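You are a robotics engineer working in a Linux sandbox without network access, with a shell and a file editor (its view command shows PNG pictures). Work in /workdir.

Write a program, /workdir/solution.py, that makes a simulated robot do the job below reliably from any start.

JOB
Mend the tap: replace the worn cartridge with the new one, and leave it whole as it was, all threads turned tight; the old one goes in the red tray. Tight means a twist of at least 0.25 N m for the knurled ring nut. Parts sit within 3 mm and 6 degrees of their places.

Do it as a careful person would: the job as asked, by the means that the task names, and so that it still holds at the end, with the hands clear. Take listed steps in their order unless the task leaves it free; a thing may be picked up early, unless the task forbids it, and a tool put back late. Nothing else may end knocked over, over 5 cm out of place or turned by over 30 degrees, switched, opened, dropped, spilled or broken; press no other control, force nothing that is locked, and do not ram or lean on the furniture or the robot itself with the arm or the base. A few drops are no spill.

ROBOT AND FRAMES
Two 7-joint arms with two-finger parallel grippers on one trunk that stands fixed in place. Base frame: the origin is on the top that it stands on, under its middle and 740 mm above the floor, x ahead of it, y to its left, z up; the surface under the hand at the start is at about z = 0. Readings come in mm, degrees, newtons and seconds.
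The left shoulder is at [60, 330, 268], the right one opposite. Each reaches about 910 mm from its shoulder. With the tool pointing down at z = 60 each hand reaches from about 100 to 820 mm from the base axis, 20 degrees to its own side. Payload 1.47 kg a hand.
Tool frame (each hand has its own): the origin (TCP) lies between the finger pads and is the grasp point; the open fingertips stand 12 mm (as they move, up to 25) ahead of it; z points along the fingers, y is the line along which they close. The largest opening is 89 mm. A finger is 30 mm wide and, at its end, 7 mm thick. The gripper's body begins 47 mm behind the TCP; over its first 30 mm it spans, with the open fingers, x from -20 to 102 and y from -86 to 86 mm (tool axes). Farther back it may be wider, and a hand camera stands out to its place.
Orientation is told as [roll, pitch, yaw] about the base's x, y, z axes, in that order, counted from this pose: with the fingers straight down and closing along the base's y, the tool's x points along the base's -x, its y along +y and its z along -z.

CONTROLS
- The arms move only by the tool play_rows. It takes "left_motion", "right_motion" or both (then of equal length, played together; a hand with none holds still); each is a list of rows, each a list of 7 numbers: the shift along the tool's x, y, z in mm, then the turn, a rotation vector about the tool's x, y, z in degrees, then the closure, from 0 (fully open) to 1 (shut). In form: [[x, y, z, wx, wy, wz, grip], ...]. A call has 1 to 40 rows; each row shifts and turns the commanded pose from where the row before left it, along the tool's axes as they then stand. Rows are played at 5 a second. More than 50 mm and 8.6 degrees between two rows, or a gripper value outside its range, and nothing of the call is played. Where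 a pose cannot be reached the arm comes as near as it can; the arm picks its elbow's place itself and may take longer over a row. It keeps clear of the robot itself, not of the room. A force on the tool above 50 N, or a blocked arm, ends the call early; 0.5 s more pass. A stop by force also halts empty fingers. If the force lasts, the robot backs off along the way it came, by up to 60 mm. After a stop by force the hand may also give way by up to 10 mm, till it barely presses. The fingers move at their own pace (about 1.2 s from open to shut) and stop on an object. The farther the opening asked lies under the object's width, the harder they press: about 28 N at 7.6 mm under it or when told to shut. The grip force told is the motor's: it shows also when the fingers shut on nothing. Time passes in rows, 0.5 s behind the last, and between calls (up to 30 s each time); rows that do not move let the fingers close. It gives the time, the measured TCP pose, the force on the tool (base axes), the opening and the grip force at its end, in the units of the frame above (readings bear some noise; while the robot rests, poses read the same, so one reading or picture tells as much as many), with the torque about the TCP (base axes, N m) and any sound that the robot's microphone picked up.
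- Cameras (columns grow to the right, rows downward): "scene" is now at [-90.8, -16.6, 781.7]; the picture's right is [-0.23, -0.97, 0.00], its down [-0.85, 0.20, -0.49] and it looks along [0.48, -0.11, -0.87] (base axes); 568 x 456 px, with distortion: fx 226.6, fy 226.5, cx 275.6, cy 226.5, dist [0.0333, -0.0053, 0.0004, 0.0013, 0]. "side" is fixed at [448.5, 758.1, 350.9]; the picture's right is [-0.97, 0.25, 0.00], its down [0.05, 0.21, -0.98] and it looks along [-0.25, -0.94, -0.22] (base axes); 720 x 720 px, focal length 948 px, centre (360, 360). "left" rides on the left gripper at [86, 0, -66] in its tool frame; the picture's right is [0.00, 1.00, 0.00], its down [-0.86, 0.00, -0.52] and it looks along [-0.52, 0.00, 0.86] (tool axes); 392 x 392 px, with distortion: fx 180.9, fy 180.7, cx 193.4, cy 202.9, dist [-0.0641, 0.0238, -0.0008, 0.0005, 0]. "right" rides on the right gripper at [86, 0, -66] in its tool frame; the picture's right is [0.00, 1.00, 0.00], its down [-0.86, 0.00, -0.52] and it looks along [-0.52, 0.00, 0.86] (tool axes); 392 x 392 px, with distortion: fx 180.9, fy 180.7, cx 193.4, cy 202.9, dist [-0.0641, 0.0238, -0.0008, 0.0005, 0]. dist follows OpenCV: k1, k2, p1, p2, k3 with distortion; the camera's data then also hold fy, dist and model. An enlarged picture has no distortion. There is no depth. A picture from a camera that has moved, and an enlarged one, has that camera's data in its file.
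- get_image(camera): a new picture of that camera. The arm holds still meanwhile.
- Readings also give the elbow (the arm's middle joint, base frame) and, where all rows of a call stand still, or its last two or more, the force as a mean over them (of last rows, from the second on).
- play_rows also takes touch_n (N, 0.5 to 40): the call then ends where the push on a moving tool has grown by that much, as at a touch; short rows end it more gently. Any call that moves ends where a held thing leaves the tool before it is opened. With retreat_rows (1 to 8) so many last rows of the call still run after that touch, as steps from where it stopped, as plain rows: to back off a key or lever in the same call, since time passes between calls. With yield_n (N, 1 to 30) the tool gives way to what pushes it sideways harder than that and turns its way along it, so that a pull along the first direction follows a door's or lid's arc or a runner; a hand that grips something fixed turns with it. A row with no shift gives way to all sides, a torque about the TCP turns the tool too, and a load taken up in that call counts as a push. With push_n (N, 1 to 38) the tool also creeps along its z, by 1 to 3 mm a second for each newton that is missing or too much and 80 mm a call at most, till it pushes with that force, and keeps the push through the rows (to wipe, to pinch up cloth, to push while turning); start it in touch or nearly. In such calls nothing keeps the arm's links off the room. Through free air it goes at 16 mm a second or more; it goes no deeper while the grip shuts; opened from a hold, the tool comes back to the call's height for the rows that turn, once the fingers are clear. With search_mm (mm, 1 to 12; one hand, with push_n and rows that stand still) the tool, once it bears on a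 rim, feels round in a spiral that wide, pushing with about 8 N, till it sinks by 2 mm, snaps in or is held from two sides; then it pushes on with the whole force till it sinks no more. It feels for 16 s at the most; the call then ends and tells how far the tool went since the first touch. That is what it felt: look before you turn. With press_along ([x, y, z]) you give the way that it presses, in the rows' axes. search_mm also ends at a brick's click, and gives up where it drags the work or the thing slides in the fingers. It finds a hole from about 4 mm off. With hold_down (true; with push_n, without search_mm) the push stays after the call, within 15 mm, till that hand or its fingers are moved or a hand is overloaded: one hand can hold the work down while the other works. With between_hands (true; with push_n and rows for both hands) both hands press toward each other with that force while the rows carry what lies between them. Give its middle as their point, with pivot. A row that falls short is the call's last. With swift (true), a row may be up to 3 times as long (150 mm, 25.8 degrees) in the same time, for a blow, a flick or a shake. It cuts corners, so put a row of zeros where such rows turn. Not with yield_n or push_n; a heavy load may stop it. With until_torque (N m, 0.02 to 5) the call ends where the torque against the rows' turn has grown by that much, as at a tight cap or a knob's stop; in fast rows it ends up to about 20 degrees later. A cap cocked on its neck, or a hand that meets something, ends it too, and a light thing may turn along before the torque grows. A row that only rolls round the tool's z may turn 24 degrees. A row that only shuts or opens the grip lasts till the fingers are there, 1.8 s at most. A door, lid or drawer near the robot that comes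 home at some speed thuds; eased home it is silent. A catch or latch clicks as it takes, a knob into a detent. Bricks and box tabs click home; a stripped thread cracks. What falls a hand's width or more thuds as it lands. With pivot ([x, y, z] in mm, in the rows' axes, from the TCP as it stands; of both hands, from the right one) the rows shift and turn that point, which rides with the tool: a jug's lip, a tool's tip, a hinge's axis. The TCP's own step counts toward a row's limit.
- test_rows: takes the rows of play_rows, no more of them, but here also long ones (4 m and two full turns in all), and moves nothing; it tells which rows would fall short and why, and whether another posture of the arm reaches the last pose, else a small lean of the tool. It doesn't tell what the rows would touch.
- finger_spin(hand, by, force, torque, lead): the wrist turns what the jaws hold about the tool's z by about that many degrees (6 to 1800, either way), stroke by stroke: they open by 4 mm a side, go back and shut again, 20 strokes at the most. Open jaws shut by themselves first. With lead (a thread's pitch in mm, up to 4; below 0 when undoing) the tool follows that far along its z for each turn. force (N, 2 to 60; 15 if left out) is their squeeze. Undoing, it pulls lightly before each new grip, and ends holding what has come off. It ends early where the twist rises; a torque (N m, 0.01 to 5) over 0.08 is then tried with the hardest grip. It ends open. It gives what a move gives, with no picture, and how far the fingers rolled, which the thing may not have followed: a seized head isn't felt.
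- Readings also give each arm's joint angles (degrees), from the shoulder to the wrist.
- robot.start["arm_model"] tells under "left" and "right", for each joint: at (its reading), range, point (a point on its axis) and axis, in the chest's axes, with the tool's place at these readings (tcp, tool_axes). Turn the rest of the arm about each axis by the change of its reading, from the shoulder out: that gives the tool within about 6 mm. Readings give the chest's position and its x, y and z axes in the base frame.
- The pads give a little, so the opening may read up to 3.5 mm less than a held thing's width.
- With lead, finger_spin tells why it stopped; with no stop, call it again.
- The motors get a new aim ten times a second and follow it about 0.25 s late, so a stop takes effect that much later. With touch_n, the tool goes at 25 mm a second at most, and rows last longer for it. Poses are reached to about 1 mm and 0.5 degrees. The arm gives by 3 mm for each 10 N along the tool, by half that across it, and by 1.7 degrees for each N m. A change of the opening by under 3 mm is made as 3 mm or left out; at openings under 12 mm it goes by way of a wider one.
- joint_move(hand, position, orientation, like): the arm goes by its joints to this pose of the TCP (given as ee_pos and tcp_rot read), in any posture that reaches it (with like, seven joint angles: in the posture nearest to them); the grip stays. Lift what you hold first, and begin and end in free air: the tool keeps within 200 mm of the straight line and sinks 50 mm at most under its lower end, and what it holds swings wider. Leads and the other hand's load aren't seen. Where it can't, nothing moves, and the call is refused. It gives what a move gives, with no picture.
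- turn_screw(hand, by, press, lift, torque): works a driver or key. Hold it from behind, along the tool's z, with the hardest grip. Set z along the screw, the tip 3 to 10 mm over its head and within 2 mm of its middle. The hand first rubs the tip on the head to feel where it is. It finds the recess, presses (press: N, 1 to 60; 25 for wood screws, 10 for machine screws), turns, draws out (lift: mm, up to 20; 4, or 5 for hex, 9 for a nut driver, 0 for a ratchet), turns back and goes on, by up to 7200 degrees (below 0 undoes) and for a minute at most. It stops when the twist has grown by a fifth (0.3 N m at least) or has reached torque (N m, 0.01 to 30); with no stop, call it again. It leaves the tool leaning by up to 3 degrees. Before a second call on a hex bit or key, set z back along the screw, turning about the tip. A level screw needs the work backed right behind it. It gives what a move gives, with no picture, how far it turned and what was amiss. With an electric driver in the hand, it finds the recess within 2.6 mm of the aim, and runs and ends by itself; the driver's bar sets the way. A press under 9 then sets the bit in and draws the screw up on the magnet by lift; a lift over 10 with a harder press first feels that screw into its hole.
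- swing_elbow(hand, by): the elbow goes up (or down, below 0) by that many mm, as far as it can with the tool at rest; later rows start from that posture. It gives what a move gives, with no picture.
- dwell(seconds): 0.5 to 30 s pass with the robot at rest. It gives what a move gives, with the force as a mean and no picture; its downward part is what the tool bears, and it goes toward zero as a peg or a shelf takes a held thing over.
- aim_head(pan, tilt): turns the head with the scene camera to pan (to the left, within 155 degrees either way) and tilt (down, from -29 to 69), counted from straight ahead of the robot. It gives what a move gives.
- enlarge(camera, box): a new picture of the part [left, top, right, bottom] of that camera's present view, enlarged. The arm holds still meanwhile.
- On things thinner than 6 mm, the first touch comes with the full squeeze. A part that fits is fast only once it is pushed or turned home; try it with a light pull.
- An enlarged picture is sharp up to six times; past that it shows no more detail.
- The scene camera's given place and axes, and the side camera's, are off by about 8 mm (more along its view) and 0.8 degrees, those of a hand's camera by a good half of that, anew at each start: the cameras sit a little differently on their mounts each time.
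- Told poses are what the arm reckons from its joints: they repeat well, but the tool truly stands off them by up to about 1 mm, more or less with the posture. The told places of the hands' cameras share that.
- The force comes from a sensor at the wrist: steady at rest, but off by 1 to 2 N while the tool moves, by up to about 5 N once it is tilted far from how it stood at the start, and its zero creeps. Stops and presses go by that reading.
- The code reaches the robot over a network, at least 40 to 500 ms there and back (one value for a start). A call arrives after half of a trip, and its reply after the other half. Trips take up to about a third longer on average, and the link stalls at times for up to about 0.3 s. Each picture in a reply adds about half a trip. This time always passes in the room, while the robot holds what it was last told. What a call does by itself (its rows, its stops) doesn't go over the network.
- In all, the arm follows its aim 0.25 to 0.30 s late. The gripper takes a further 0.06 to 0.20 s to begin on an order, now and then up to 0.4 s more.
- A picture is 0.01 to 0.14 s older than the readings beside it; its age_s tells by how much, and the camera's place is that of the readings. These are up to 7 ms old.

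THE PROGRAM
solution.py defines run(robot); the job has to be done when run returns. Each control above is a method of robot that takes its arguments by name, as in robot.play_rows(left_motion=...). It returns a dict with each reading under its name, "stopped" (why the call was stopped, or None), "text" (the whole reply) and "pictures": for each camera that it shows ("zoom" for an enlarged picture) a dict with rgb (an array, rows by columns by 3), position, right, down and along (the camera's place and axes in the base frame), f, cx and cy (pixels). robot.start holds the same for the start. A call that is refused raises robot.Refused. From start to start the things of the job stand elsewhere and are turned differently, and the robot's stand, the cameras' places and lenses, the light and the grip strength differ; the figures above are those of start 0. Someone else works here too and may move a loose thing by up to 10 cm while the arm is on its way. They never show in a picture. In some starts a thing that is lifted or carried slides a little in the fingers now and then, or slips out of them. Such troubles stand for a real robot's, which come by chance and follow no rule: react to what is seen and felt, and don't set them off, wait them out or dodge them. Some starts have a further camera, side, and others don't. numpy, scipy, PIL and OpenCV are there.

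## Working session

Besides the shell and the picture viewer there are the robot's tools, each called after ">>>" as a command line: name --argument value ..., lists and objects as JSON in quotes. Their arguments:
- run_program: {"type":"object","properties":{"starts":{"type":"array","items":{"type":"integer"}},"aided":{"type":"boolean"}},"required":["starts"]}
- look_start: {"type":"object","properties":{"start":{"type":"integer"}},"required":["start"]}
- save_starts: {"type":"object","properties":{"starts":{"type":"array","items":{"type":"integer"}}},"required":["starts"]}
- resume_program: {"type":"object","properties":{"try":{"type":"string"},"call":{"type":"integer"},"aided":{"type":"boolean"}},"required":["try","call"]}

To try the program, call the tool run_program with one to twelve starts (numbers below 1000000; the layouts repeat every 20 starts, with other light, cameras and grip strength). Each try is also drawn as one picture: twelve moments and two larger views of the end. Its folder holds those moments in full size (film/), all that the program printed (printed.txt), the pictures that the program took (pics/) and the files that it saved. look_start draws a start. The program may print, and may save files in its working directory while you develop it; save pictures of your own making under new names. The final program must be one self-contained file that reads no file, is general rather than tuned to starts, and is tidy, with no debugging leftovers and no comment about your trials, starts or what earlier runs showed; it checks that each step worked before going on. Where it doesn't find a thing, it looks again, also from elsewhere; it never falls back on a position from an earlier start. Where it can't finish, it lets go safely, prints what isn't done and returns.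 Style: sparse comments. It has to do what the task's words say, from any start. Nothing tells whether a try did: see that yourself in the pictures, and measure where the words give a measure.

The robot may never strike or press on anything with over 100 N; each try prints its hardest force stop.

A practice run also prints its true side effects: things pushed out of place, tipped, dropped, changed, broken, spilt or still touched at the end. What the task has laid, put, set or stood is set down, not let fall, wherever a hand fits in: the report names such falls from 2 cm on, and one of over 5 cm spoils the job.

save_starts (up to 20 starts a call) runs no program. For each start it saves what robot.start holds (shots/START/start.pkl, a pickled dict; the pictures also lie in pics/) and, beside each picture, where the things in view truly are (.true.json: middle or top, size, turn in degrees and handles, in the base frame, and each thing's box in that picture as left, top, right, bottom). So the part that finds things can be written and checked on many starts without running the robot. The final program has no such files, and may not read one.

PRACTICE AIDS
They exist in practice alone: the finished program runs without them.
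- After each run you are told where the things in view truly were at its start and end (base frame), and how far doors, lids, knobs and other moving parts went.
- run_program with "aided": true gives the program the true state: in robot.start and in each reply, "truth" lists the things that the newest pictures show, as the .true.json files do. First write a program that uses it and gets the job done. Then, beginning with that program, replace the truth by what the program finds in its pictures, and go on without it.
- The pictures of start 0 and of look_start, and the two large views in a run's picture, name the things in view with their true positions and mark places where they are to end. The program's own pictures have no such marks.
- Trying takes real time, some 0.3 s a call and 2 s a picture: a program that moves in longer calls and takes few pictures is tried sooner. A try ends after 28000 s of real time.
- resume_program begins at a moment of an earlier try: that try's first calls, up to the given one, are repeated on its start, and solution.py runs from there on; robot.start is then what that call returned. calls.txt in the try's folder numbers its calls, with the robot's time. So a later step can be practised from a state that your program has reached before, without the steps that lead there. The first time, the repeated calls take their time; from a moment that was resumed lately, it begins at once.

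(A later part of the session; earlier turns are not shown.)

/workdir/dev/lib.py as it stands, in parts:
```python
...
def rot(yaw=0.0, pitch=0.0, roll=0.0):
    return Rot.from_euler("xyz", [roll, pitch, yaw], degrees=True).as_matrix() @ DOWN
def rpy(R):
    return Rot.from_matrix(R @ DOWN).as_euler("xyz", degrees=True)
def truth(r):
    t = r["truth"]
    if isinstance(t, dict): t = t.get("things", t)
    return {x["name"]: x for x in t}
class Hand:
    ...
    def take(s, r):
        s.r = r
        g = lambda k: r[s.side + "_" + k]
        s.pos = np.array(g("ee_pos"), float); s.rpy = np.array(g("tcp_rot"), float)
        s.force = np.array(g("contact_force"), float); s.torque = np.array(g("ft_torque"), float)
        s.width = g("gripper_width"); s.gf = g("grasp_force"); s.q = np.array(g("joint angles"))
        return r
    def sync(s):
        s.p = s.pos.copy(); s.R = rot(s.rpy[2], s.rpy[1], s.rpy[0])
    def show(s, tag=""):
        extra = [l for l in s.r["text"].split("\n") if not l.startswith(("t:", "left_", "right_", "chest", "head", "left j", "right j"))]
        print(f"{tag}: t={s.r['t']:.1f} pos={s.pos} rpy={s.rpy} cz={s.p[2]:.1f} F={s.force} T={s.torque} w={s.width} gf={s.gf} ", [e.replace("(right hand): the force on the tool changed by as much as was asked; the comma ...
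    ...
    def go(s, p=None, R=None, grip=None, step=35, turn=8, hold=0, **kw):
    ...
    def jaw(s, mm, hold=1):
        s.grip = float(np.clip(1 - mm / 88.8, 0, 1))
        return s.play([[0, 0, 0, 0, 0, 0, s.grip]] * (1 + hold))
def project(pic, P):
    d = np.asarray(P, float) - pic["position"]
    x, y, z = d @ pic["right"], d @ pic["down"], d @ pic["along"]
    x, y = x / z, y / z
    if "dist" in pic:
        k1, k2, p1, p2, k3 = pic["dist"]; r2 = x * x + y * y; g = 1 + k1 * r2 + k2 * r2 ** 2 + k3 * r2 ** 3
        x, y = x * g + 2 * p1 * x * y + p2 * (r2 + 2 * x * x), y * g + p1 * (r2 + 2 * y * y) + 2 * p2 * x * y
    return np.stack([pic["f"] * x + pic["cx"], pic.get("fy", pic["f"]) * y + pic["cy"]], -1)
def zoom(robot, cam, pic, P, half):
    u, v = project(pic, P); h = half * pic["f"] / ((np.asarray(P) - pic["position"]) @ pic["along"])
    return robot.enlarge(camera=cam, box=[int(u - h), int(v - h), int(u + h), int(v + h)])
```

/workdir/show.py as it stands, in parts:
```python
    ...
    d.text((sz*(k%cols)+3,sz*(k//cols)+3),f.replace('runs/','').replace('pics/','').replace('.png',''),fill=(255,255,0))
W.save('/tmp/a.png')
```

```bash
cd /workdir; cat > dev/e8.py <<'E'
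def run(robot):
    side = robot.get_image(camera="side")["pictures"]["side"]
    tap = np.array([220., 150, 0])
    R = Hand(robot, "right")
    R.go(tap + [0, 0, 132], rot(-60)); R.jaw(0, 2); R.show("nut")
    y = -60
    for k in range(8):
        y -= 0.7
        R.go(None, rot(y), hold=2); R.show("twist")
        if R.torque[2] > 0.5: break
    R.go(None, rot(R.rpy[2])); R.jaw(65); R.go(tap + [0, 0, 205], rot(0), step=15)
    r = robot.get_image(camera="right"); print(truth(r).get("knurled ring nut"))
    b = np.array([171., -20, 0])
    R.go(b + [0, 0, 205], rot(-60)); R.go(b + [0, 0, 26.5], step=20, touch_n=5); R.jaw(0, 2); R.show("dome")
    R.go(b + [0, 0, 205]); R.go(tap + [0, 0, 205], rot(0)); R.go(tap + [0, 0, 190], step=10)
    R.go(tap + [0, 0, 125], step=2, touch_n=3); R.show("dome touch")
    for k in range(12):
        R.go(R.p + [0, 0, -2], hold=2); R.show("push")
        if R.force[2] > 30 or "click" in R.r["text"]: break
    R.go([*R.p[:2], R.pos[2]]); R.jaw(70); R.go(tap + [0, 0, 215], step=15)
    r = zoom(robot, "side", side, tap + [0, 0, 130], 40); print(truth(r).get("chrome dome"))
    a = np.array([239. + 33.5, -59, 0])
    R.go(a + [0, 0, 215], rot(0)); R.go(a + [0, 0, 24.5], step=20, touch_n=5); R.jaw(0, 2); R.show("lever")
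    R.go(a + [0, 0, 205]); R.go(tap + [0, 0, 205], rot(0)); R.go(tap + [0, 0, 190], step=10)
    r = robot.get_image(camera="right"); print(truth(r).get("mixer lever"))
    R.go(tap + [0, 0, 160], step=2, touch_n=3); R.show("lever touch")
    for k in range(12):
        R.go(R.p + [0, 0, -2], hold=2); R.show("push")
        if R.force[2] > 30 or "click" in R.r["text"]: break
    R.go([*R.p[:2], R.pos[2]]); R.jaw(70); R.go(tap + [0, 0, 215], step=15)
    r = zoom(robot, "side", side, tap + [0, 0, 150], 40); print(truth(r).get("mixer lever"))
E
./mk dev/e8.py; tail -1 runs/009_start1/calls.txt
```

```text
177 447.0 s enlarge
```

>>> resume_program --try "runs/009_start1" --call 177 --aided true

```text
start 1: the program ran to its end; ended at 564 s after 62 calls; force stops 0; side effects: none; picture: runs/010_start1/film.png
truly, at the start (base frame, mm): new cartridge middle [393.0, 35.0, 39.0], turned 47.0 degrees; chrome dome middle [220.0, 150.0, 122.0], turned -90.0 degrees; mixer lever middle [186.0, 150.0, 158.0], turned -90.0 degrees; worn cartridge middle [218.0, 150.0, 121.0], turned -90.0 degrees; scrap top [271.0, -191.0, 4.0], turned -107.0 degrees; leaflet middle [462.0, 320.0, 133.0], turned -106.0 degrees; red tray middle [271.0, -191.0, 13.0], turned -107.0 degrees
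truly, at the end (base frame, mm): new cartridge middle [219.0, 150.0, 121.0], turned -90.0 degrees; knurled ring nut middle [220.0, 150.0, 117.0], turned 10.0 degrees; chrome dome middle [220.0, 150.0, 122.0], turned -30.0 degrees; mixer lever middle [186.0, 150.0, 158.0], turned -90.0 degrees; worn cartridge middle [269.0, -191.0, 43.0], turned -90.0 degrees; scrap top [271.0, -191.0, 4.0], turned -107.0 degrees; leaflet middle [486.0, 303.0, 133.0], turned -99.0 degrees; red tray middle [271.0, -191.0, 13.0], turned -107.0 degrees
.4 pos=[220.5 150.1 124.1] rpy=[-0.4  0.  -0.1] cz=110.5 F=[ -2.  -13.9  28.2] T=[-0.42  0.11  0.06] w=50.3 gf=28.3  
push: t=513.0 pos=[220.6 150.2 121.1] rpy=[-0.3 -0.1 -0.1] cz=108.5 F=[ -2.1 -13.7  27.5] T=[-0.4   0.04  0.05] w=50.3 gf=27.7  
{'name': 'chrome dome', 'centre': [220.0, 150.0, 122.0], 'size': [51.0, 51.0, 33.0], 'yaw': -30.0, 'tilt': 0, 'foot_top_z': [105.0, 138.0]}
lever: t=531.9 pos=[273.2 -59.3  24.3] rpy=[ 0.  -0.2  0. ] cz=24.5 F=[-0.8 -1.5  4.1] T=[0.01 0.03 0.  ] w=41.7 gf=27.7  
{'name': 'mixer lever', 'centre': [185.0, 150.0, 178.0], 'size': [42.0, 109.0, 27.0], 'yaw': -90.0, 'tilt': 0, 'foot_top_z': [165.0, 192.0]}
lever touch: t=541.1 pos=[220.7 150.1 169.6] rpy=[ 0.  -0.3  0. ] cz=169.6 F=[ 1.4 -0.3  0.4] T=[-0.03  0.02 -0.01] w=41.7 gf=27.4  ['stopped in row 12 TOUCH']
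push: t=542.6 pos=[220.7 150.3 169.5] rpy=[ 0.  -0.4 -0.1] cz=167.6 F=[ 2.1 -1.6  4. ] T=[-0.04  0.04 -0.01] w=41.7 gf=27.4  
push: t=544.1 pos=[220.8 150.4 169.5] rpy=[ 0.  -0.4 -0.1] cz=165.6 F=[ 2.  -2.7  6.1] T=[-0.08  0.05  0.  ] w=41.7 gf=27.5  
push: t=545.5 pos=[220.8 150.4 169.4] rpy=[ 0.1 -0.4 -0.1] cz=163.6 F=[ 1.7 -2.5  9.4] T=[-0.08  0.04  0.  ] w=41.7 gf=27.3  
push: t=547.0 pos=[220.9 150.5 169.3] rpy=[ 0.1 -0.5 -0.1] cz=161.6 F=[ 1.3 -4.5 13.4] T=[-0.11  0.07  0.  ] w=41.7 gf=27.0  
push: t=548.4 pos=[221.  150.6 169.2] rpy=[ 0.1 -0.5 -0.1] cz=159.6 F=[ 0.5 -7.1 17.7] T=[-0.17  0.07  0.  ] w=41.7 gf=27.1  
push: t=549.9 pos=[220.9 150.  168.4] rpy=[ 0.  -0.5 -0.1] cz=157.6 F=[  0.  -10.4  21. ] T=[-0.2   0.09  0.01] w=41.7 gf=27.4  ['heard: snap']
push: t=551.4 pos=[220.9 150.  168.4] rpy=[-0.1 -0.5 -0.1] cz=155.6 F=[ -1.  -13.9  25.6] T=[-0.22  0.11  0.  ] w=41.7 gf=27.7  
push: t=552.9 pos=[220.9 150.  166.3] rpy=[-0.1 -0.6 -0.1] cz=153.6 F=[ -1.5 -14.2  26.7] T=[-0.26  0.05  0.01] w=41.7 gf=28.2  
push: t=554.3 pos=[221.4 150.1 164.6] rpy=[ 0.  -0.6 -0.1] cz=151.6 F=[ -1.5 -14.   26.4] T=[-0.25  0.06  0.01] w=41.7 gf=27.7  
push: t=555.8 pos=[221.3 150.  162.3] rpy=[ 0.  -0.6 -0.1] cz=149.6 F=[ -1.8 -14.4  26.5] T=[-0.21  0.03  0.01] w=41.7 gf=27.3  
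push: t=557.2 pos=[221.5 150.  160.4] rpy=[ 0.  -0.6  0. ] cz=147.6 F=[ -1.5 -14.7  26.3] T=[-0.16  0.08  0.01] w=41.3 gf=27.4  
push: t=558.7 pos=[221.5 150.  159.8] rpy=[ 0.  -0.6 -0.1] cz=145.6 F=[ -0.6 -16.3  29.5] T=[-0.21  0.12  0.03] w=41.3 gf=27.1  
{'name': 'mixer lever', 'centre': [186.0, 150.0, 158.0], 'size': [42.0, 109.0, 27.0], 'yaw': -90.0, 'tilt': 0, 'foot_top_z': [144.0, 171.0]}
```

```bash
cd /workdir; cut -c1-170 runs/010_start1/printed.txt | head -24
```

```text
nut: t=452.6 pos=[220.2 149.5 132. ] rpy=[  0.    0.4 -60. ] cz=132.0 F=[ 0.2  0.1 -0.2] T=[ 0.   -0.11 -0.05] w=45.2 gf=26.8  
twist: t=454.0 pos=[220.2 149.6 131.9] rpy=[  0.    0.3 -60.3] cz=132.0 F=[ 0.6  0.4 -0.1] T=[ 0.06 -0.19  0.31] w=45.2 gf=27.3  
twist: t=455.5 pos=[220.2 149.6 131.9] rpy=[  0.    0.3 -60.7] cz=132.0 F=[ 0.8 -0.3  0.2] T=[-0.01  0.19  0.37] w=45.2 gf=27.4  
twist: t=457.0 pos=[220.1 149.8 131.9] rpy=[  0.    0.3 -61.5] cz=132.0 F=[0.4 0.  0. ] T=[0.01 0.08 0.45] w=45.2 gf=27.6  
twist: t=458.5 pos=[220.1 149.8 131.9] rpy=[  0.    0.2 -62. ] cz=132.0 F=[ 0.4 -0.5  0.2] T=[0.02 0.06 0.5 ] w=45.2 gf=27.2  
twist: t=460.0 pos=[220.  149.9 131.9] rpy=[  0.    0.2 -62.8] cz=132.0 F=[ 0.2 -0.2  0.3] T=[0.   0.07 0.41] w=45.2 gf=27.6  
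twist: t=461.5 pos=[220.1 149.7 131.9] rpy=[  0.    0.3 -63.8] cz=132.0 F=[ 0.8  2.5 -0.3] T=[0.07 0.   0.46] w=45.2 gf=27.6  
twist: t=462.9 pos=[220.1 149.6 131.9] rpy=[  0.    0.3 -64.2] cz=132.0 F=[ 0.4 -0.3  0.4] T=[-0.02  0.11  0.4 ] w=45.2 gf=27.3  
twist: t=464.4 pos=[220.1 149.7 131.9] rpy=[  0.    0.2 -64.9] cz=132.0 F=[ 0.3 -0.2  0.1] T=[0.   0.01 0.46] w=45.2 gf=27.4  
{'name': 'knurled ring nut', 'centre': [220.0, 150.0, 117.0], 'size': [44.0, 44.0, 18.0], 'yaw': 10.0, 'tilt': 0, 'foot_top_z': [108.0, 126.0]}
dome: t=482.6 pos=[170.5 -20.3  26.2] rpy=[  0.1   0.1 -60.1] cz=26.5 F=[ 0.5  0.  -0.1] T=[0.02 0.03 0.01] w=50.3 gf=27.4  
dome touch: t=495.4 pos=[219.9 149.7 132.5] rpy=[ 0.   0.2 -0.2] cz=132.5 F=[ 0.2 -0.1  0.4] T=[ 0.02  0.01 -0.01] w=50.3 gf=27.5  ['stopped in row 31 TOUCH']
push: t=496.8 pos=[220.  150.1 132.5] rpy=[ 0.1  0.2 -0.2] cz=130.5 F=[-0.2 -1.1  3.9] T=[-0.01  0.01 -0.01] w=50.3 gf=27.8  
push: t=498.3 pos=[219.9 150.2 132.4] rpy=[ 0.1  0.1 -0.1] cz=128.5 F=[-0.6 -1.8  7.5] T=[-0.05  0.04 -0.01] w=50.3 gf=26.7  
push: t=499.7 pos=[219.8 150.3 132.3] rpy=[ 0.1  0.1 -0.1] cz=126.5 F=[-1.4 -4.1 11.6] T=[-0.08  0.03 -0.01] w=50.3 gf=28.0  
push: t=501.2 pos=[219.8 150.4 132.2] rpy=[ 0.1  0.1 -0.1] cz=124.5 F=[-1.8 -6.4 16.1] T=[-0.13  0.07 -0.01] w=50.3 gf=27.5  
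push: t=502.7 pos=[219.8 150.5 132.2] rpy=[ 0.1  0.  -0.1] cz=122.5 F=[-2.5 -8.8 20.5] T=[-0.19  0.08 -0.02] w=50.3 gf=27.2  
push: t=504.2 pos=[219.8 150.7 132.1] rpy=[ 0.1  0.  -0.1] cz=120.5 F=[ -3.1 -11.3  24.9] T=[-0.22  0.1  -0.02] w=50.3 gf=27.9  
push: t=505.6 pos=[220.  150.8 131.8] rpy=[ 0.   0.  -0.1] cz=118.5 F=[ -3.5 -13.2  28.4] T=[-0.31  0.11 -0.02] w=50.3 gf=27.8  
push: t=507.1 pos=[220.1 150.  128.2] rpy=[-0.2  0.  -0.1] cz=116.5 F=[ -2.9 -12.4  24.7] T=[-0.34  0.06  0.02] w=50.3 gf=28.8  ['heard: snap']
push: t=508.5 pos=[220.1 150.1 128.1] rpy=[-0.3  0.  -0.1] cz=114.5 F=[ -3.8 -14.8  28.5] T=[-0.38  0.07  0.01] w=50.3 gf=27.7  
push: t=510.0 pos=[220.5 150.  124.2] rpy=[-0.2  0.  -0.1] cz=112.5 F=[-2.  -9.6 23.5] T=[-0.52  0.07 -0.01] w=50.3 gf=28.1  
push: t=511.4 pos=[220.5 150.1 124.1] rpy=[-0.4  0.  -0.1] cz=110.5 F=[ -2.  -13.9  28.2] T=[-0.42  0.11  0.06] w=50.3 gf=28.3  
push: t=513.0 pos=[220.6 150.2 121.1] rpy=[-0.3 -0.1 -0.1] cz=108.5 F=[ -2.1 -13.7  27.5] T=[-0.4   0.04  0.05] w=50.3 gf=27.7  
```

```bash
cd /workdir; cat > dev/e9.py <<'E'
def run(robot):
    T = truth(robot.start)
    tap = np.array(T["chrome dome"]["centre"]); tap[2] = 0
    L, R = Hand(robot, "left"), Hand(robot, "right")
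    L.go([*L.p[:2], 420], rot(0)); R.go([*R.p[:2], 420], rot(0))
    try:
        L.take(robot.joint_move(hand="left", position=[-40, 620, 420], orientation=[0, 0, 110], like=[-110, 0, 0, 110, 0, 70, -168])); L.sync()
    except robot.Refused as e: print("refused", e)
    L.show("park"); print(L.q)
    R.go([330, -330, 420], rot(0)); R.show("R"); print(R.q)
    robot.aim_head(pan=10, tilt=62)
    robot.get_image(camera="scene")
    R.go([250, 0, 380], rot(0))
    robot.get_image(camera="right")
    R.go(tap + [0, 0, 260], rot(0))
    rows = [[0, 0, 260 - 132, 0, 0, 0, 0.3], [0, 0, 0, 0, 0, -60, 0.3]] + [[0, 0, 0, 0, 0, 30, 0.3]] * 11
    r = robot.test_rows(right_motion=rows); print(r["text"][:900])
    R.go([200, 0, 260], rot(-90)); robot.get_image(camera="right")
E
./mk dev/e9.py
```

```text
(no output)
```

>>> run_program --starts '[2,8,12,15]' --aided true

```text
start 2: the program ran to its end; ended at 13 s after 12 calls; force stops 0; side effects: none; picture: runs/011_start2/film.png
truly, at the start (base frame, mm): new cartridge middle [202.0, -14.0, 39.0], turned 87.0 degrees; chrome dome middle [170.0, 200.0, 122.0], turned -90.0 degrees; mixer lever middle [136.0, 200.0, 158.0], turned -90.0 degrees; scrap top [173.0, -155.0, 4.0], turned -76.0 degrees; leaflet middle [413.0, 230.0, 133.0], turned -89.0 degrees
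truly, at the end (base frame, mm): new cartridge middle [202.0, -14.0, 39.0], turned 87.0 degrees; chrome dome middle [170.0, 200.0, 122.0], turned -90.0 degrees; mixer lever middle [136.0, 200.0, 158.0], turned -90.0 degrees; scrap top [173.0, -155.0, 4.0], turned -76.0 degrees; red tray middle [173.0, -155.0, 13.0], turned -76.0 degrees; leaflet middle [413.0, 230.0, 133.0], turned -89.0 degrees
park: t=3.6 pos=[343.6 379.7 396.3] rpy=[-0.2  0.7 -3.4] cz=396.3 F=[0.4 0.1 0. ] T=[-0.02  0.06  0.  ] w=88.8 gf=0.0  ['the left wrist leant on something, up to 33 N', 'stops so far: 3', 'stopped (left hand): the arm was blocked; the commanded pose is now the measured one']
[-46.8 -38.4  22.5 119.   13.7  97.7 149.5]
R: t=4.8 pos=[382.8  -9.8 394.9] rpy=[-0.2  0.1 -0.2] cz=394.9 F=[0.  0.1 0.3] T=[-0.02  0.    0.01] w=88.8 gf=0.0  ['the right wrist leant on something, up to 29 N', 'stops so far: 4', 'stopped in row 3 (right hand): the arm was blocked; the commanded pose is now the measured one']
[  41.7   -2.9    3.1   92.7    0.1   90.4 -135.1]
right hand would fall short: row 1, 2, 3, 4, 6, 7, 8, 9, 10, 11, 12 (row 1: the arm would meet the other arm; short by 124.0 mm and 0.0 degrees; another posture of the arm reaches the last pose)

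start 8: the program ran to its end; ended at 20 s after 12 calls; force stops 0; side effects: none; picture: runs/011_start8/film.png
truly, at the start (base frame, mm): new cartridge middle [165.0, 116.0, 39.0], turned -72.0 degrees; chrome dome middle [270.0, 250.0, 122.0], turned -90.0 degrees; mixer lever middle [236.0, 250.0, 158.0], turned -90.0 degrees; worn cartridge middle [268.0, 250.0, 121.0], turned -90.0 degrees; scrap top [357.0, 55.0, 4.0], turned -83.0 degrees; leaflet middle [511.0, 395.0, 133.0], turned -87.0 degrees; red tray middle [357.0, 55.0, 13.0], turned -83.0 degrees
truly, at the end (base frame, mm): new cartridge middle [165.0, 116.0, 39.0], turned -72.0 degrees; chrome dome middle [270.0, 250.0, 122.0], turned -90.0 degrees; mixer lever middle [236.0, 250.0, 158.0], turned -90.0 degrees; worn cartridge middle [268.0, 250.0, 121.0], turned -90.0 degrees; scrap top [357.0, 55.0, 4.0], turned -83.0 degrees; red tray middle [357.0, 55.0, 13.0], turned -83.0 degrees; leaflet middle [511.0, 395.0, 133.0], turned -87.0 degrees
park: t=8.5 pos=[-40.  619.7 420.3] rpy=[ -0.2   0.  110.1] cz=420.3 F=[0.1 0.  0. ] T=[0.   0.02 0.  ] w=88.8 gf=0.1  
[ -68.2  -34.8  -25.3  112.2  -14.1   99.6 -161.8]
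R: t=11.3 pos=[ 330.  -315.3  418.8] rpy=[0.  0.1 0.1] cz=418.8 F=[ 0.3  0.1 -0.2] T=[-0.02  0.04  0.01] w=88.8 gf=0.0  ['the right forearm leant on something, up to 20 N', 'stops so far: 1', 'stopped in row 10 (right hand): the arm was blocked (forearm on something outside); the commanded pose is now the measured one']
[  35.1  -39.4  -18.1  116.8  -11.6  101.1 -161.4]
right hand would fall short: row 1, 2, 5, 6, 7, 8, 9, 10, 11, 12, 13 (row 1: the arm would meet the other arm; short by 117.0 mm and 0.0 degrees; another posture of the arm reaches the last pose)

start 12: the program ran to its end; ended at 21 s after 12 calls; force stops 0; side effects: none; picture: runs/011_start12/film.png
truly, at the start (base frame, mm): new cartridge middle [191.0, -41.0, 39.0], turned 149.0 degrees; chrome dome middle [170.0, 100.0, 122.0], turned -90.0 degrees; mixer lever middle [136.0, 100.0, 158.0], turned -90.0 degrees; scrap top [142.0, -165.0, 4.0], turned -109.0 degrees; leaflet middle [386.0, 137.0, 133.0], turned -72.0 degrees; red tray middle [142.0, -165.0, 13.0], turned -109.0 degrees; contact glue tube middle [490.0, 610.0, 75.0], turned -99.0 degrees
truly, at the end (base frame, mm): new cartridge middle [191.0, -41.0, 39.0], turned 149.0 degrees; chrome dome middle [170.0, 100.0, 122.0], turned -90.0 degrees; mixer lever middle [136.0, 100.0, 158.0], turned -90.0 degrees; scrap top [142.0, -165.0, 4.0], turned -109.0 degrees; leaflet middle [386.0, 137.0, 133.0], turned -72.0 degrees; red tray middle [142.0, -165.0, 13.0], turned -109.0 degrees
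park: t=5.2 pos=[380.  291.2 395.3] rpy=[0.2 0.5 3.6] cz=395.3 F=[ 0.1  0.3 -0.1] T=[-0.03  0.02  0.01] w=88.8 gf=0.0  ['the left wrist leant on something, up to 23 N', 'hardest press of base, trunk or arm so far: 71 N', 'stops so far: 3', 'stopped (left hand): the arm was blocked (hand on something outside); the commanded pose is now the measured one']
[  72.5  -42.7  -39.2  113.8  -25.7  101.2 -139.8]
R: t=6.5 pos=[ 322.2 -332.2  395.4] rpy=[-0.3  1.   0.3] cz=395.4 F=[ 0.1  0.  -0.1] T=[0.   0.02 0.  ] w=88.8 gf=0.0  ['the right forearm leant on something, up to 46 N', 'hardest press of base, trunk or arm so far: 71 N', 'stops so far: 4', 'stopped in row 1 (right hand): the arm was blocked (forearm on something outside); the commanded pose is now the measured one']
[  75.9  -59.1  -34.2  119.2  -30.7  112.6 -136.1]
every row is in reach

start 15: the program ran to its end; ended at 20 s after 12 calls; force stops 0; side effects: none; picture: runs/011_start15/film.png
truly, at the start (base frame, mm): new cartridge middle [111.0, -1.0, 39.0], turned 177.0 degrees; chrome dome middle [170.0, 150.0, 122.0], turned -90.0 degrees; mixer lever middle [136.0, 150.0, 158.0], turned -90.0 degrees; scrap top [164.0, -161.0, 4.0], turned -80.0 degrees; leaflet middle [423.0, 204.0, 133.0], turned -78.0 degrees; contact glue tube middle [490.0, 660.0, 75.0], turned -99.0 degrees
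truly, at the end (base frame, mm): new cartridge middle [111.0, -1.0, 39.0], turned 177.0 degrees; chrome dome middle [170.0, 150.0, 122.0], turned -90.0 degrees; mixer lever middle [136.0, 150.0, 158.0], turned -90.0 degrees; scrap top [164.0, -161.0, 4.0], turned -80.0 degrees; red tray middle [164.0, -161.0, 13.0], turned -80.0 degrees; leaflet middle [423.0, 204.0, 133.0], turned -78.0 degrees
park: t=8.8 pos=[-40.3 619.5 420. ] rpy=[  0.1  -0.2 109.8] cz=420.0 F=[0.1 0.1 0.2] T=[-0.01  0.02  0.01] w=88.7 gf=0.0  ['the right wrist leant on something, up to 9 N', 'stops so far: 1']
[ -72.4  -33.9  -22.8  112.5  -12.8   98.9 -163.9]
R: t=9.8 pos=[498.9  -4.  394.8] rpy=[-0.7  1.1 -0.1] cz=394.8 F=[-0.1 -0.1 -0.3] T=[0.01 0.   0.  ] w=88.7 gf=0.0  ['the right wrist leant on something, up to 29 N', 'stops so far: 2', 'stopped in row 3 (right hand): the arm was blocked (hand on something outside); the commanded pose is now the measured one']
[  22.9   19.7   19.1   64.7   -6.2   97.9 -139.7]
right hand would fall short: row 1, 2, 3, 4, 5 (row 1: the arm would meet the other arm; short by 125.0 mm and 0.0 degrees; another posture of the arm reaches the last pose)
```

View /workdir/runs/011_start12/film.png

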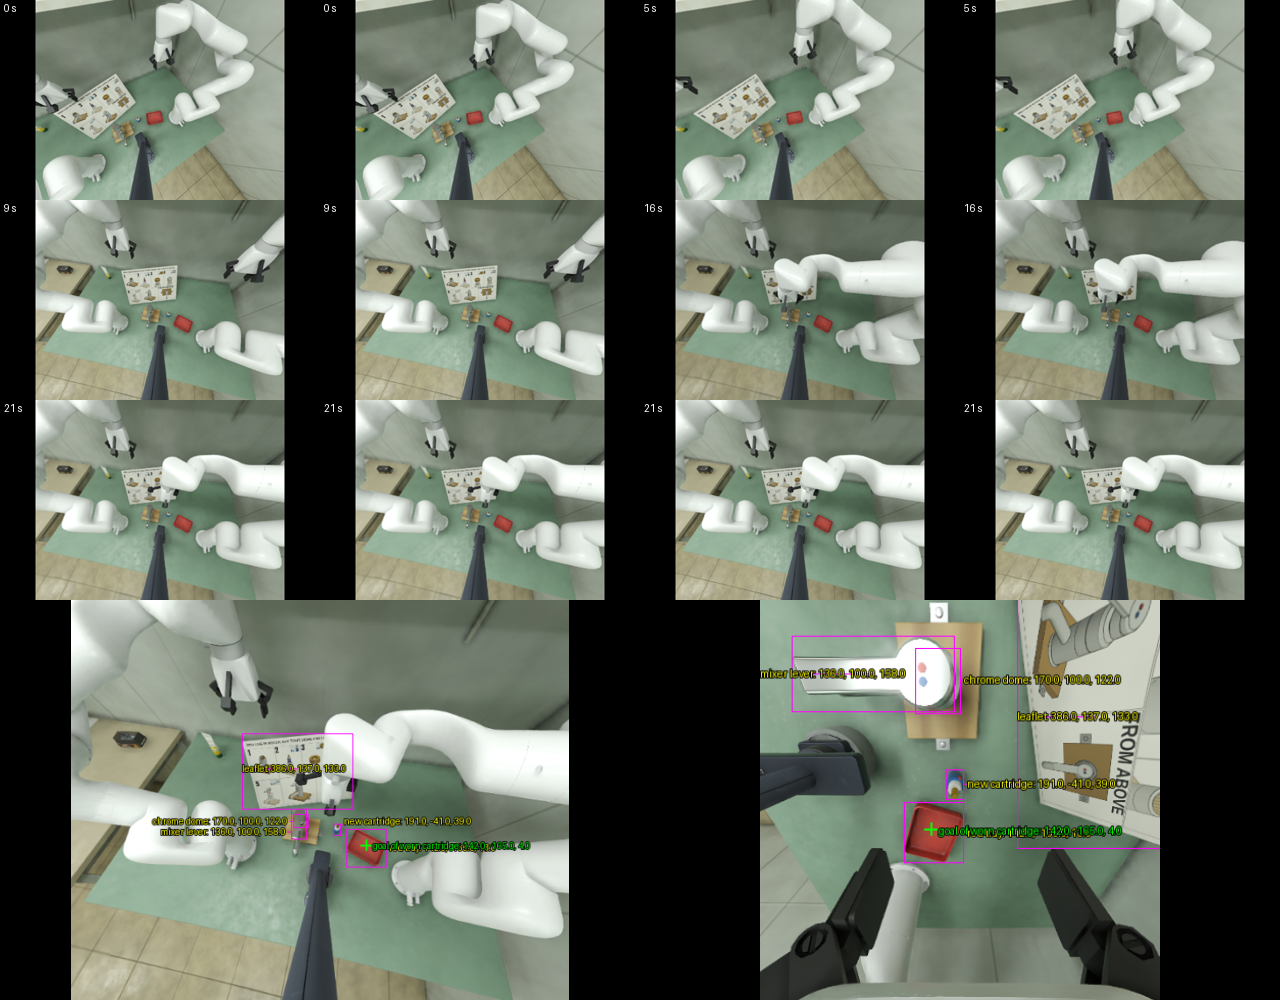

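```bash
cd /workdir; cat > dev/e9.py <<'E'
def run(robot):
    T = truth(robot.start)
    tap = np.array(T["chrome dome"]["centre"]); tap[2] = 0
    L, R = Hand(robot, "left"), Hand(robot, "right")
    L.go([*L.p[:2], 330], rot(0)); R.go([*R.p[:2], 330], rot(0))
    L.go([300, 600, 330], rot(60)); L.show("via"); print(L.q)
    L.go([20, 780, 330], rot(120))
    L.show("park"); print(L.q, L.r["left_elbow"])
    R.go([330, -300, 330], rot(0)); R.show("R"); print(R.q)
    robot.aim_head(pan=10, tilt=62)
    robot.get_image(camera="scene")
    R.go([250, 0, 330], rot(0))
    robot.get_image(camera="right")
    R.go(tap + [0, 0, 260], rot(0)); R.show("R"); print(R.q)
    rows = [[0, 0, 260 - 132, 0, 0, 0, 0.3], [0, 0, 0, 0, 0, -60, 0.3]] + [[0, 0, 0, 0, 0, 30, 0.3]] * 11
    r = robot.test_rows(right_motion=rows); print(r["text"][:900])
    R.go([200, 0, 300], rot(-90)); robot.get_image(camera="right")
E
./mk dev/e9.py
```

```text
(no output)
```

>>> run_program --starts '[2,8,12,15]' --aided true

```text
start 2: the program ran to its end; ended at 21 s after 13 calls; force stops 0; side effects: none; picture: runs/012_start2/film.png
truly, at the start (base frame, mm): new cartridge middle [202.0, -14.0, 39.0], turned 87.0 degrees; chrome dome middle [170.0, 200.0, 122.0], turned -90.0 degrees; mixer lever middle [136.0, 200.0, 158.0], turned -90.0 degrees; scrap top [173.0, -155.0, 4.0], turned -76.0 degrees; leaflet middle [413.0, 230.0, 133.0], turned -89.0 degrees
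truly, at the end (base frame, mm): new cartridge middle [202.0, -14.0, 39.0], turned 87.0 degrees; chrome dome middle [170.0, 200.0, 122.0], turned -90.0 degrees; mixer lever middle [136.0, 200.0, 158.0], turned -90.0 degrees; scrap top [173.0, -155.0, 4.0], turned -76.0 degrees; red tray middle [173.0, -155.0, 13.0], turned -76.0 degrees; leaflet middle [413.0, 230.0, 133.0], turned -89.0 degrees
via: t=3.9 pos=[299.8 600.7 329.8] rpy=[ 0.   0.1 60. ] cz=330.0 F=[ 0.1  0.3 -0.3] T=[-0.04  0.    0.  ] w=88.8 gf=0.0  
[-94.3 -29.3  35.3 121.9  16.5  83.1 175.3]
park: t=6.3 pos=[ 54.3 757.8 329.4] rpy=[ -0.3   0.1 112.7] cz=330.0 F=[ 0.2  0.1 -0.1] T=[-0.01  0.03  0.  ] w=88.8 gf=0.0  ['left hand out of reach, approached as far as the arm can: row 9 (row 9: joint 1, 7 at its end (1 is at the shoulder); short by 7.0 mm and 1.0 degrees)']
[-175.4  -34.5   64.1  109.2   30.9   88.   175.5] [210.1, 365.0, 523.1]
R: t=9.7 pos=[ 329.4 -298.5  330.6] rpy=[-0.1  0.  -0.1] cz=330.0 F=[-0.1  0.1  0.4] T=[-0.02 -0.01 -0.01] w=88.8 gf=0.0  
[  30.4  -42.9  -15.6  134.5  -10.6   87.4 -160.6]
R: t=16.9 pos=[170.  200.  260.3] rpy=[-0.2  0.1 -0.2] cz=260.0 F=[-0.1 -0.1  0.2] T=[ 0.02  0.   -0.01] w=88.8 gf=0.0  
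[ 36.   18.5  49.5  95.1 -14.6  73.3 -91.6]
every row is in reach

start 8: the program ran to its end; ended at 19 s after 13 calls; force stops 0; side effects: none; picture: runs/012_start8/film.png
truly, at the start (base frame, mm): new cartridge middle [165.0, 116.0, 39.0], turned -72.0 degrees; chrome dome middle [270.0, 250.0, 122.0], turned -90.0 degrees; mixer lever middle [236.0, 250.0, 158.0], turned -90.0 degrees; worn cartridge middle [268.0, 250.0, 121.0], turned -90.0 degrees; scrap top [357.0, 55.0, 4.0], turned -83.0 degrees; leaflet middle [511.0, 395.0, 133.0], turned -87.0 degrees; red tray middle [357.0, 55.0, 13.0], turned -83.0 degrees
truly, at the end (base frame, mm): new cartridge middle [165.0, 116.0, 39.0], turned -72.0 degrees; chrome dome middle [270.0, 250.0, 122.0], turned -90.0 degrees; mixer lever middle [236.0, 250.0, 158.0], turned -90.0 degrees; worn cartridge middle [268.0, 250.0, 121.0], turned -90.0 degrees; scrap top [357.0, 55.0, 4.0], turned -83.0 degrees; red tray middle [357.0, 55.0, 13.0], turned -83.0 degrees
via: t=4.4 pos=[300.6 599.6 330.2] rpy=[-0.3  0.1 60.1] cz=330.0 F=[ 0.2 -0.2  0. ] T=[ 0.02  0.03 -0.01] w=88.8 gf=0.1  
[-94.6 -29.6  35.5 121.9  17.   83.3 175.3]
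park: t=6.8 pos=[ 54.1 757.6 329.9] rpy=[  0.    0.  112.6] cz=330.0 F=[ 0.2 -0.1  0.1] T=[ 0.01  0.04 -0.01] w=88.8 gf=0.1  ['left hand out of reach, approached as far as the arm can: row 9 (row 9: joint 1, 7 at its end (1 is at the shoulder); short by 7.0 mm and 1.0 degrees)']
[-175.5  -34.7   64.1  109.1   30.9   88.   175.3] [211.0, 365.0, 521.9]
R: t=9.3 pos=[ 329.1 -268.6  329. ] rpy=[0.  0.1 0.1] cz=329.0 F=[ 0.4 -0.1  0. ] T=[0.01 0.05 0.  ] w=88.8 gf=0.0  ['the right forearm leant on something, up to 28 N', 'stops so far: 1', 'stopped in row 9 (right hand): the arm was blocked (forearm on something outside); the commanded pose is now the measured one']
[  34.4  -41.6  -14.5  134.3   -9.6   86.5 -156. ]
R: t=15.4 pos=[270.5 250.8 261.3] rpy=[-0.1  0.   0. ] cz=260.0 F=[0.1 0.  0.2] T=[ 0.    0.03 -0.01] w=88.8 gf=0.1  ['stops so far: 1']
[  56.6   31.    19.9   70.9  -10.3   79.9 -104.3]
every row is in reach

start 12: the program ran to its end; ended at 25 s after 13 calls; force stops 0; side effects: none; picture: runs/012_start12/film.png
truly, at the start (base frame, mm): new cartridge middle [191.0, -41.0, 39.0], turned 149.0 degrees; chrome dome middle [170.0, 100.0, 122.0], turned -90.0 degrees; mixer lever middle [136.0, 100.0, 158.0], turned -90.0 degrees; scrap top [142.0, -165.0, 4.0], turned -109.0 degrees; leaflet middle [386.0, 137.0, 133.0], turned -72.0 degrees; red tray middle [142.0, -165.0, 13.0], turned -109.0 degrees; contact glue tube middle [490.0, 610.0, 75.0], turned -99.0 degrees
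truly, at the end (base frame, mm): new cartridge middle [191.0, -41.0, 39.0], turned 149.0 degrees; chrome dome middle [170.0, 100.0, 122.0], turned -90.0 degrees; mixer lever middle [136.0, 100.0, 158.0], turned -90.0 degrees; scrap top [142.0, -165.0, 4.0], turned -109.0 degrees; leaflet middle [386.0, 137.0, 133.0], turned -72.0 degrees; red tray middle [142.0, -165.0, 13.0], turned -109.0 degrees
via: t=6.6 pos=[300.  599.9 330. ] rpy=[-0.1  0.2 59.9] cz=330.0 F=[-0.2  0.   0.1] T=[ 0.   -0.02  0.  ] w=88.8 gf=0.1  
[  41.9  -60.5  -51.9  118.1  -44.6  104.  -123.8]
park: t=9.6 pos=[ 19.9 778.9 330.1] rpy=[  0.    0.2 120.1] cz=330.0 F=[-0.3  0.1 -0.4] T=[-0.01 -0.04  0.  ] w=88.8 gf=0.0  
[  15.   -63.4  -61.4  100.8  -56.3  109.7 -111.2] [-170.1, 439.8, 421.9]
R: t=10.8 pos=[ 329.8 -300.   330. ] rpy=[-0.1  0.   0. ] cz=330.0 F=[ 0.2  0.  -0.2] T=[0.   0.03 0.  ] w=88.8 gf=0.0  
[  76.4  -61.9  -37.7  131.7  -33.5  102.1 -131.3]
R: t=19.8 pos=[170.6  99.  260.2] rpy=[-0.1 -0.1 -0.1] cz=260.0 F=[-0.5  0.3 -0.1] T=[-0.03 -0.06 -0.01] w=88.8 gf=0.0  
[ 103.6   -6.9  -26.7  118.4   -3.5   67.9 -101.6]
every row is in reach

start 15: the program ran to its end; ended at 19 s after 13 calls; force stops 0; side effects: none; picture: runs/012_start15/film.png
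truly, at the start (base frame, mm): new cartridge middle [111.0, -1.0, 39.0], turned 177.0 degrees; chrome dome middle [170.0, 150.0, 122.0], turned -90.0 degrees; mixer lever middle [136.0, 150.0, 158.0], turned -90.0 degrees; scrap top [164.0, -161.0, 4.0], turned -80.0 degrees; leaflet middle [423.0, 204.0, 133.0], turned -78.0 degrees; contact glue tube middle [490.0, 660.0, 75.0], turned -99.0 degrees
truly, at the end (base frame, mm): new cartridge middle [111.0, -1.0, 39.0], turned 177.0 degrees; chrome dome middle [170.0, 150.0, 122.0], turned -90.0 degrees; mixer lever middle [136.0, 150.0, 158.0], turned -90.0 degrees; scrap top [164.0, -161.0, 4.0], turned -80.0 degrees; red tray middle [164.0, -161.0, 13.0], turned -80.0 degrees; leaflet middle [423.0, 204.0, 133.0], turned -78.0 degrees
via: t=4.1 pos=[300.1 600.5 329. ] rpy=[ 0.2  0.2 60.1] cz=330.0 F=[ 0.1 -0.4  0. ] T=[0.07 0.01 0.  ] w=88.7 gf=0.0  
[-100.8  -31.8   39.7  121.7   19.6   84.3  172.5]
park: t=6.7 pos=[ 54.  757.7 329.6] rpy=[ -0.2  -0.2 112.5] cz=330.0 F=[ 0.4 -0.1  0.2] T=[ 0.02  0.06 -0.01] w=88.7 gf=0.1  ['left hand out of reach, approached as far as the arm can: row 9 (row 9: joint 1, 7 at its end (1 is at the shoulder); short by 7.0 mm and 1.0 degrees)']
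[-175.2  -34.7   63.8  109.4   30.9   87.8  175.3] [210.9, 365.1, 522.1]
R: t=9.6 pos=[ 330.  -300.2  329.2] rpy=[ 0.2 -0.1  0. ] cz=330.0 F=[-0.2 -0.1 -0.1] T=[ 0.01 -0.03  0.  ] w=88.7 gf=0.1  
[  15.2  -41.2   -6.1  135.1   -3.8   85.8 -169.1]
R: t=15.5 pos=[170.4 150.3 260.2] rpy=[-0.1  0.  -0.1] cz=260.0 F=[ 0.  -0.4  0.1] T=[0.06 0.01 0.  ] w=88.7 gf=0.0  
[  37.1    4.5   41.4  107.6   -3.2   69.2 -100.4]
every row is in reach
```

```bash
cd /workdir; cat > dev/tools.py <<'E'
import json, glob, os, pickle, sys
import numpy as np, cv2
from PIL import Image
sys.path.insert(0, '/workdir/dev')
from lib import project
def load(f):
    f = f.replace('.png', '')
    d = json.load(open(f + '.json'))
    p = {k: (np.array(v, float) if isinstance(v, list) else v) for k, v in d.items()}
    p['rgb'] = np.array(Image.open(f + '.png').convert('RGB'))
    return p
def ortho(pic, x0, x1, y0, y1, z=0, res=2.0):
    X, Y = np.meshgrid(np.arange(x1, x0, -res), np.arange(y1, y0, -res), indexing='ij')
    uv = project(pic, np.stack([X, Y, np.full_like(X, z)], -1)).astype(np.float32)
    return cv2.remap(pic['rgb'], uv[..., 0], uv[..., 1], cv2.INTER_LINEAR)
def true(s):
    T = {}
    for f in glob.glob(f'/workdir/shots/{s%20}/pics/*.true.json'):
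        for t in json.load(open(f))['things']: T[t['name']] = t
    return T
E
python3 - <<'E'
import sys; sys.path.insert(0,'/workdir/dev')
from tools import *
ims=[]
for s in (2,8,12,15):
    p=load(sorted(glob.glob(f'runs/012_start{s}/pics/*scene.png'))[-1])
    o=ortho(p,-200,800,-700,900,0,2.0).copy()
    for x in range(-200,801,100):
        cv2.line(o,(0,(800-x)//2),(800,(800-x)//2),(255,255,0),1); cv2.putText(o,str(x),(0,(800-x)//2-2),0,0.4,(255,0,0))
    for y in range(-700,901,100):
        cv2.line(o,((900-y)//2,0),((900-y)//2,500),(255,255,0),1); cv2.putText(o,str(y),((900-y)//2+2,12),0,0.4,(255,0,0))
    ims.append(o)
Image.fromarray(np.vstack([np.hstack(ims[:2]),np.hstack(ims[2:])])).save('/tmp/a.png')
E
```

```text
(no output)
```

View /tmp/a.png

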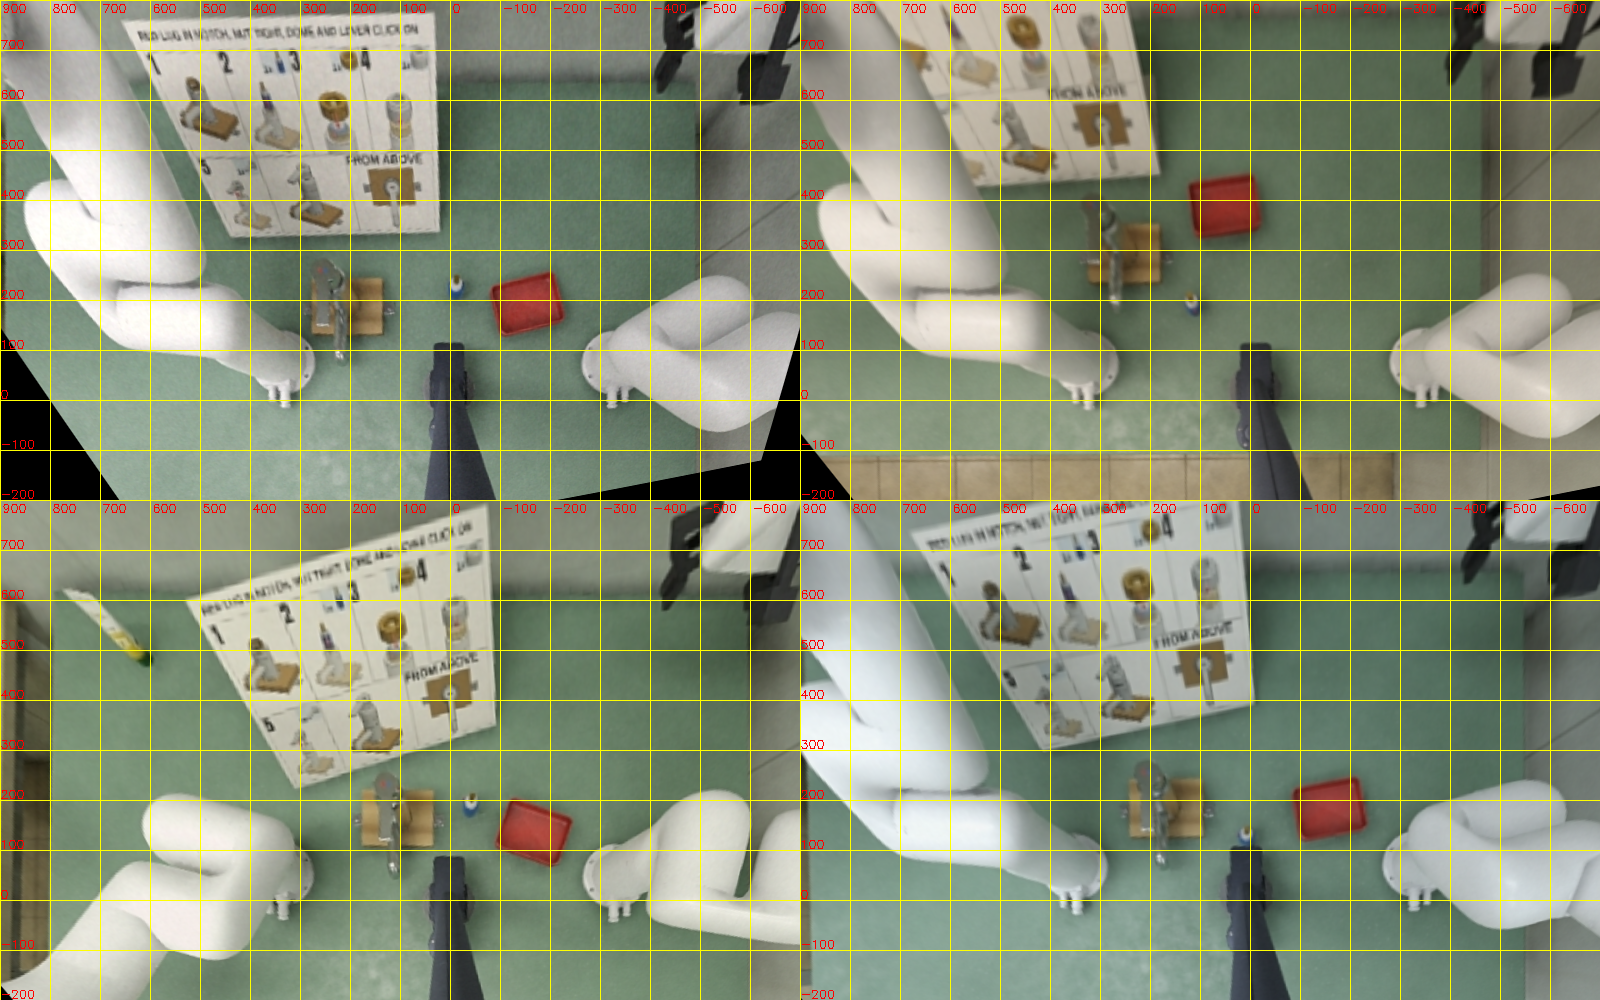

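```bash
cd /workdir; python3 - <<'E'
import sys; sys.path.insert(0,'/workdir/dev')
from tools import *
def hit(p,u,v,axis,val):
    d=p['right']*(u-p['cx'])/p['f']+p['down']*(v-p['cy'])/p['f']+p['along']
    return p['position']+d*(val-p['position'][axis])/d[axis]
p=load('shots/0/pics/000_side')
for n,u,v,y in [('br front top near',551,436,25),('br front bottom',551,452,25),('br front far',543,425,-25),('pole foot front',612,428,0),('pole up',720,65,0),('base front bottom',567,535,0),('base top',567,495,0),('cam bottom',410,58,156),('cam right',432,22,156),('cam left',372,40,156),('tip',275,187,200),('body r',315,70,156),('body l',205,40,156),('spout tip',435,520,50),('spout top',420,490,50),('board top',220,550,-15),('board',238,627,115),('board b',238,645,115),('board',383,610,115),('clamp',318,650,135)]:
    print(n,hit(p,u,v,1,y).round())
# leaflet: fit the top edge's set-back from the true boxes
ims=[]
for s in (1,9,14):
    T=true(s); l=T['leaflet']; c=np.array(l['centre'][:2]); a=np.radians(l['yaw']); ex=np.array([np.cos(a),np.sin(a)]); ey=np.array([-ex[1],ex[0]])
    q=load(f'shots/{s}/pics/000_scene'); im=cv2.resize(q['rgb'],None,fx=3,fy=3,interpolation=cv2.INTER_CUBIC)
    P=lambda w,d,z:np.array([*(c+ex*w+ey*d),z])
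    for A,B in [(P(-210,-96,0),P(210,-96,0)),(P(210,-96,0),P(210,96,0)),(P(210,-96,0),P(210,38,265)),(P(-210,-96,0),P(-210,38,265)),(P(-210,38,265),P(210,38,265)),(P(210,96,0),P(210,38,265))]:
        cv2.line(im,tuple((project(q,A)*3+1).astype(int).tolist()),tuple((project(q,B)*3+1).astype(int).tolist()),(255,0,255),1)
    u,v=(project(q,P(0,0,100))*3).astype(int); ims.append(im[max(0,v-250):max(0,v-250)+500,u-300:u+300])
Image.fromarray(np.hstack(ims)).save('/tmp/a.png')
E
```

```text
br front top near [ 84.  25. 104.]
br front bottom [83. 25. 89.]
br front far [ 68. -25.  98.]
pole foot front [10. -0. 98.]
pole up [-73.   0. 422.]
base front bottom [51.  0. -3.]
base top [53.  0. 37.]
cam bottom [259. 156. 407.]
cam right [245. 156. 429.]
cam left [284. 156. 417.]
tip [355. 200. 329.]
body r [321. 156. 399.]
body l [388. 156. 415.]
spout tip [199.  50.  47.]
spout top [213.  50.  74.]
board top [373. -15.  11.]
board [375. 115.   6.]
board b [375. 115.  -9.]
board [263. 115.   5.]
clamp [319. 135. -10.]
```

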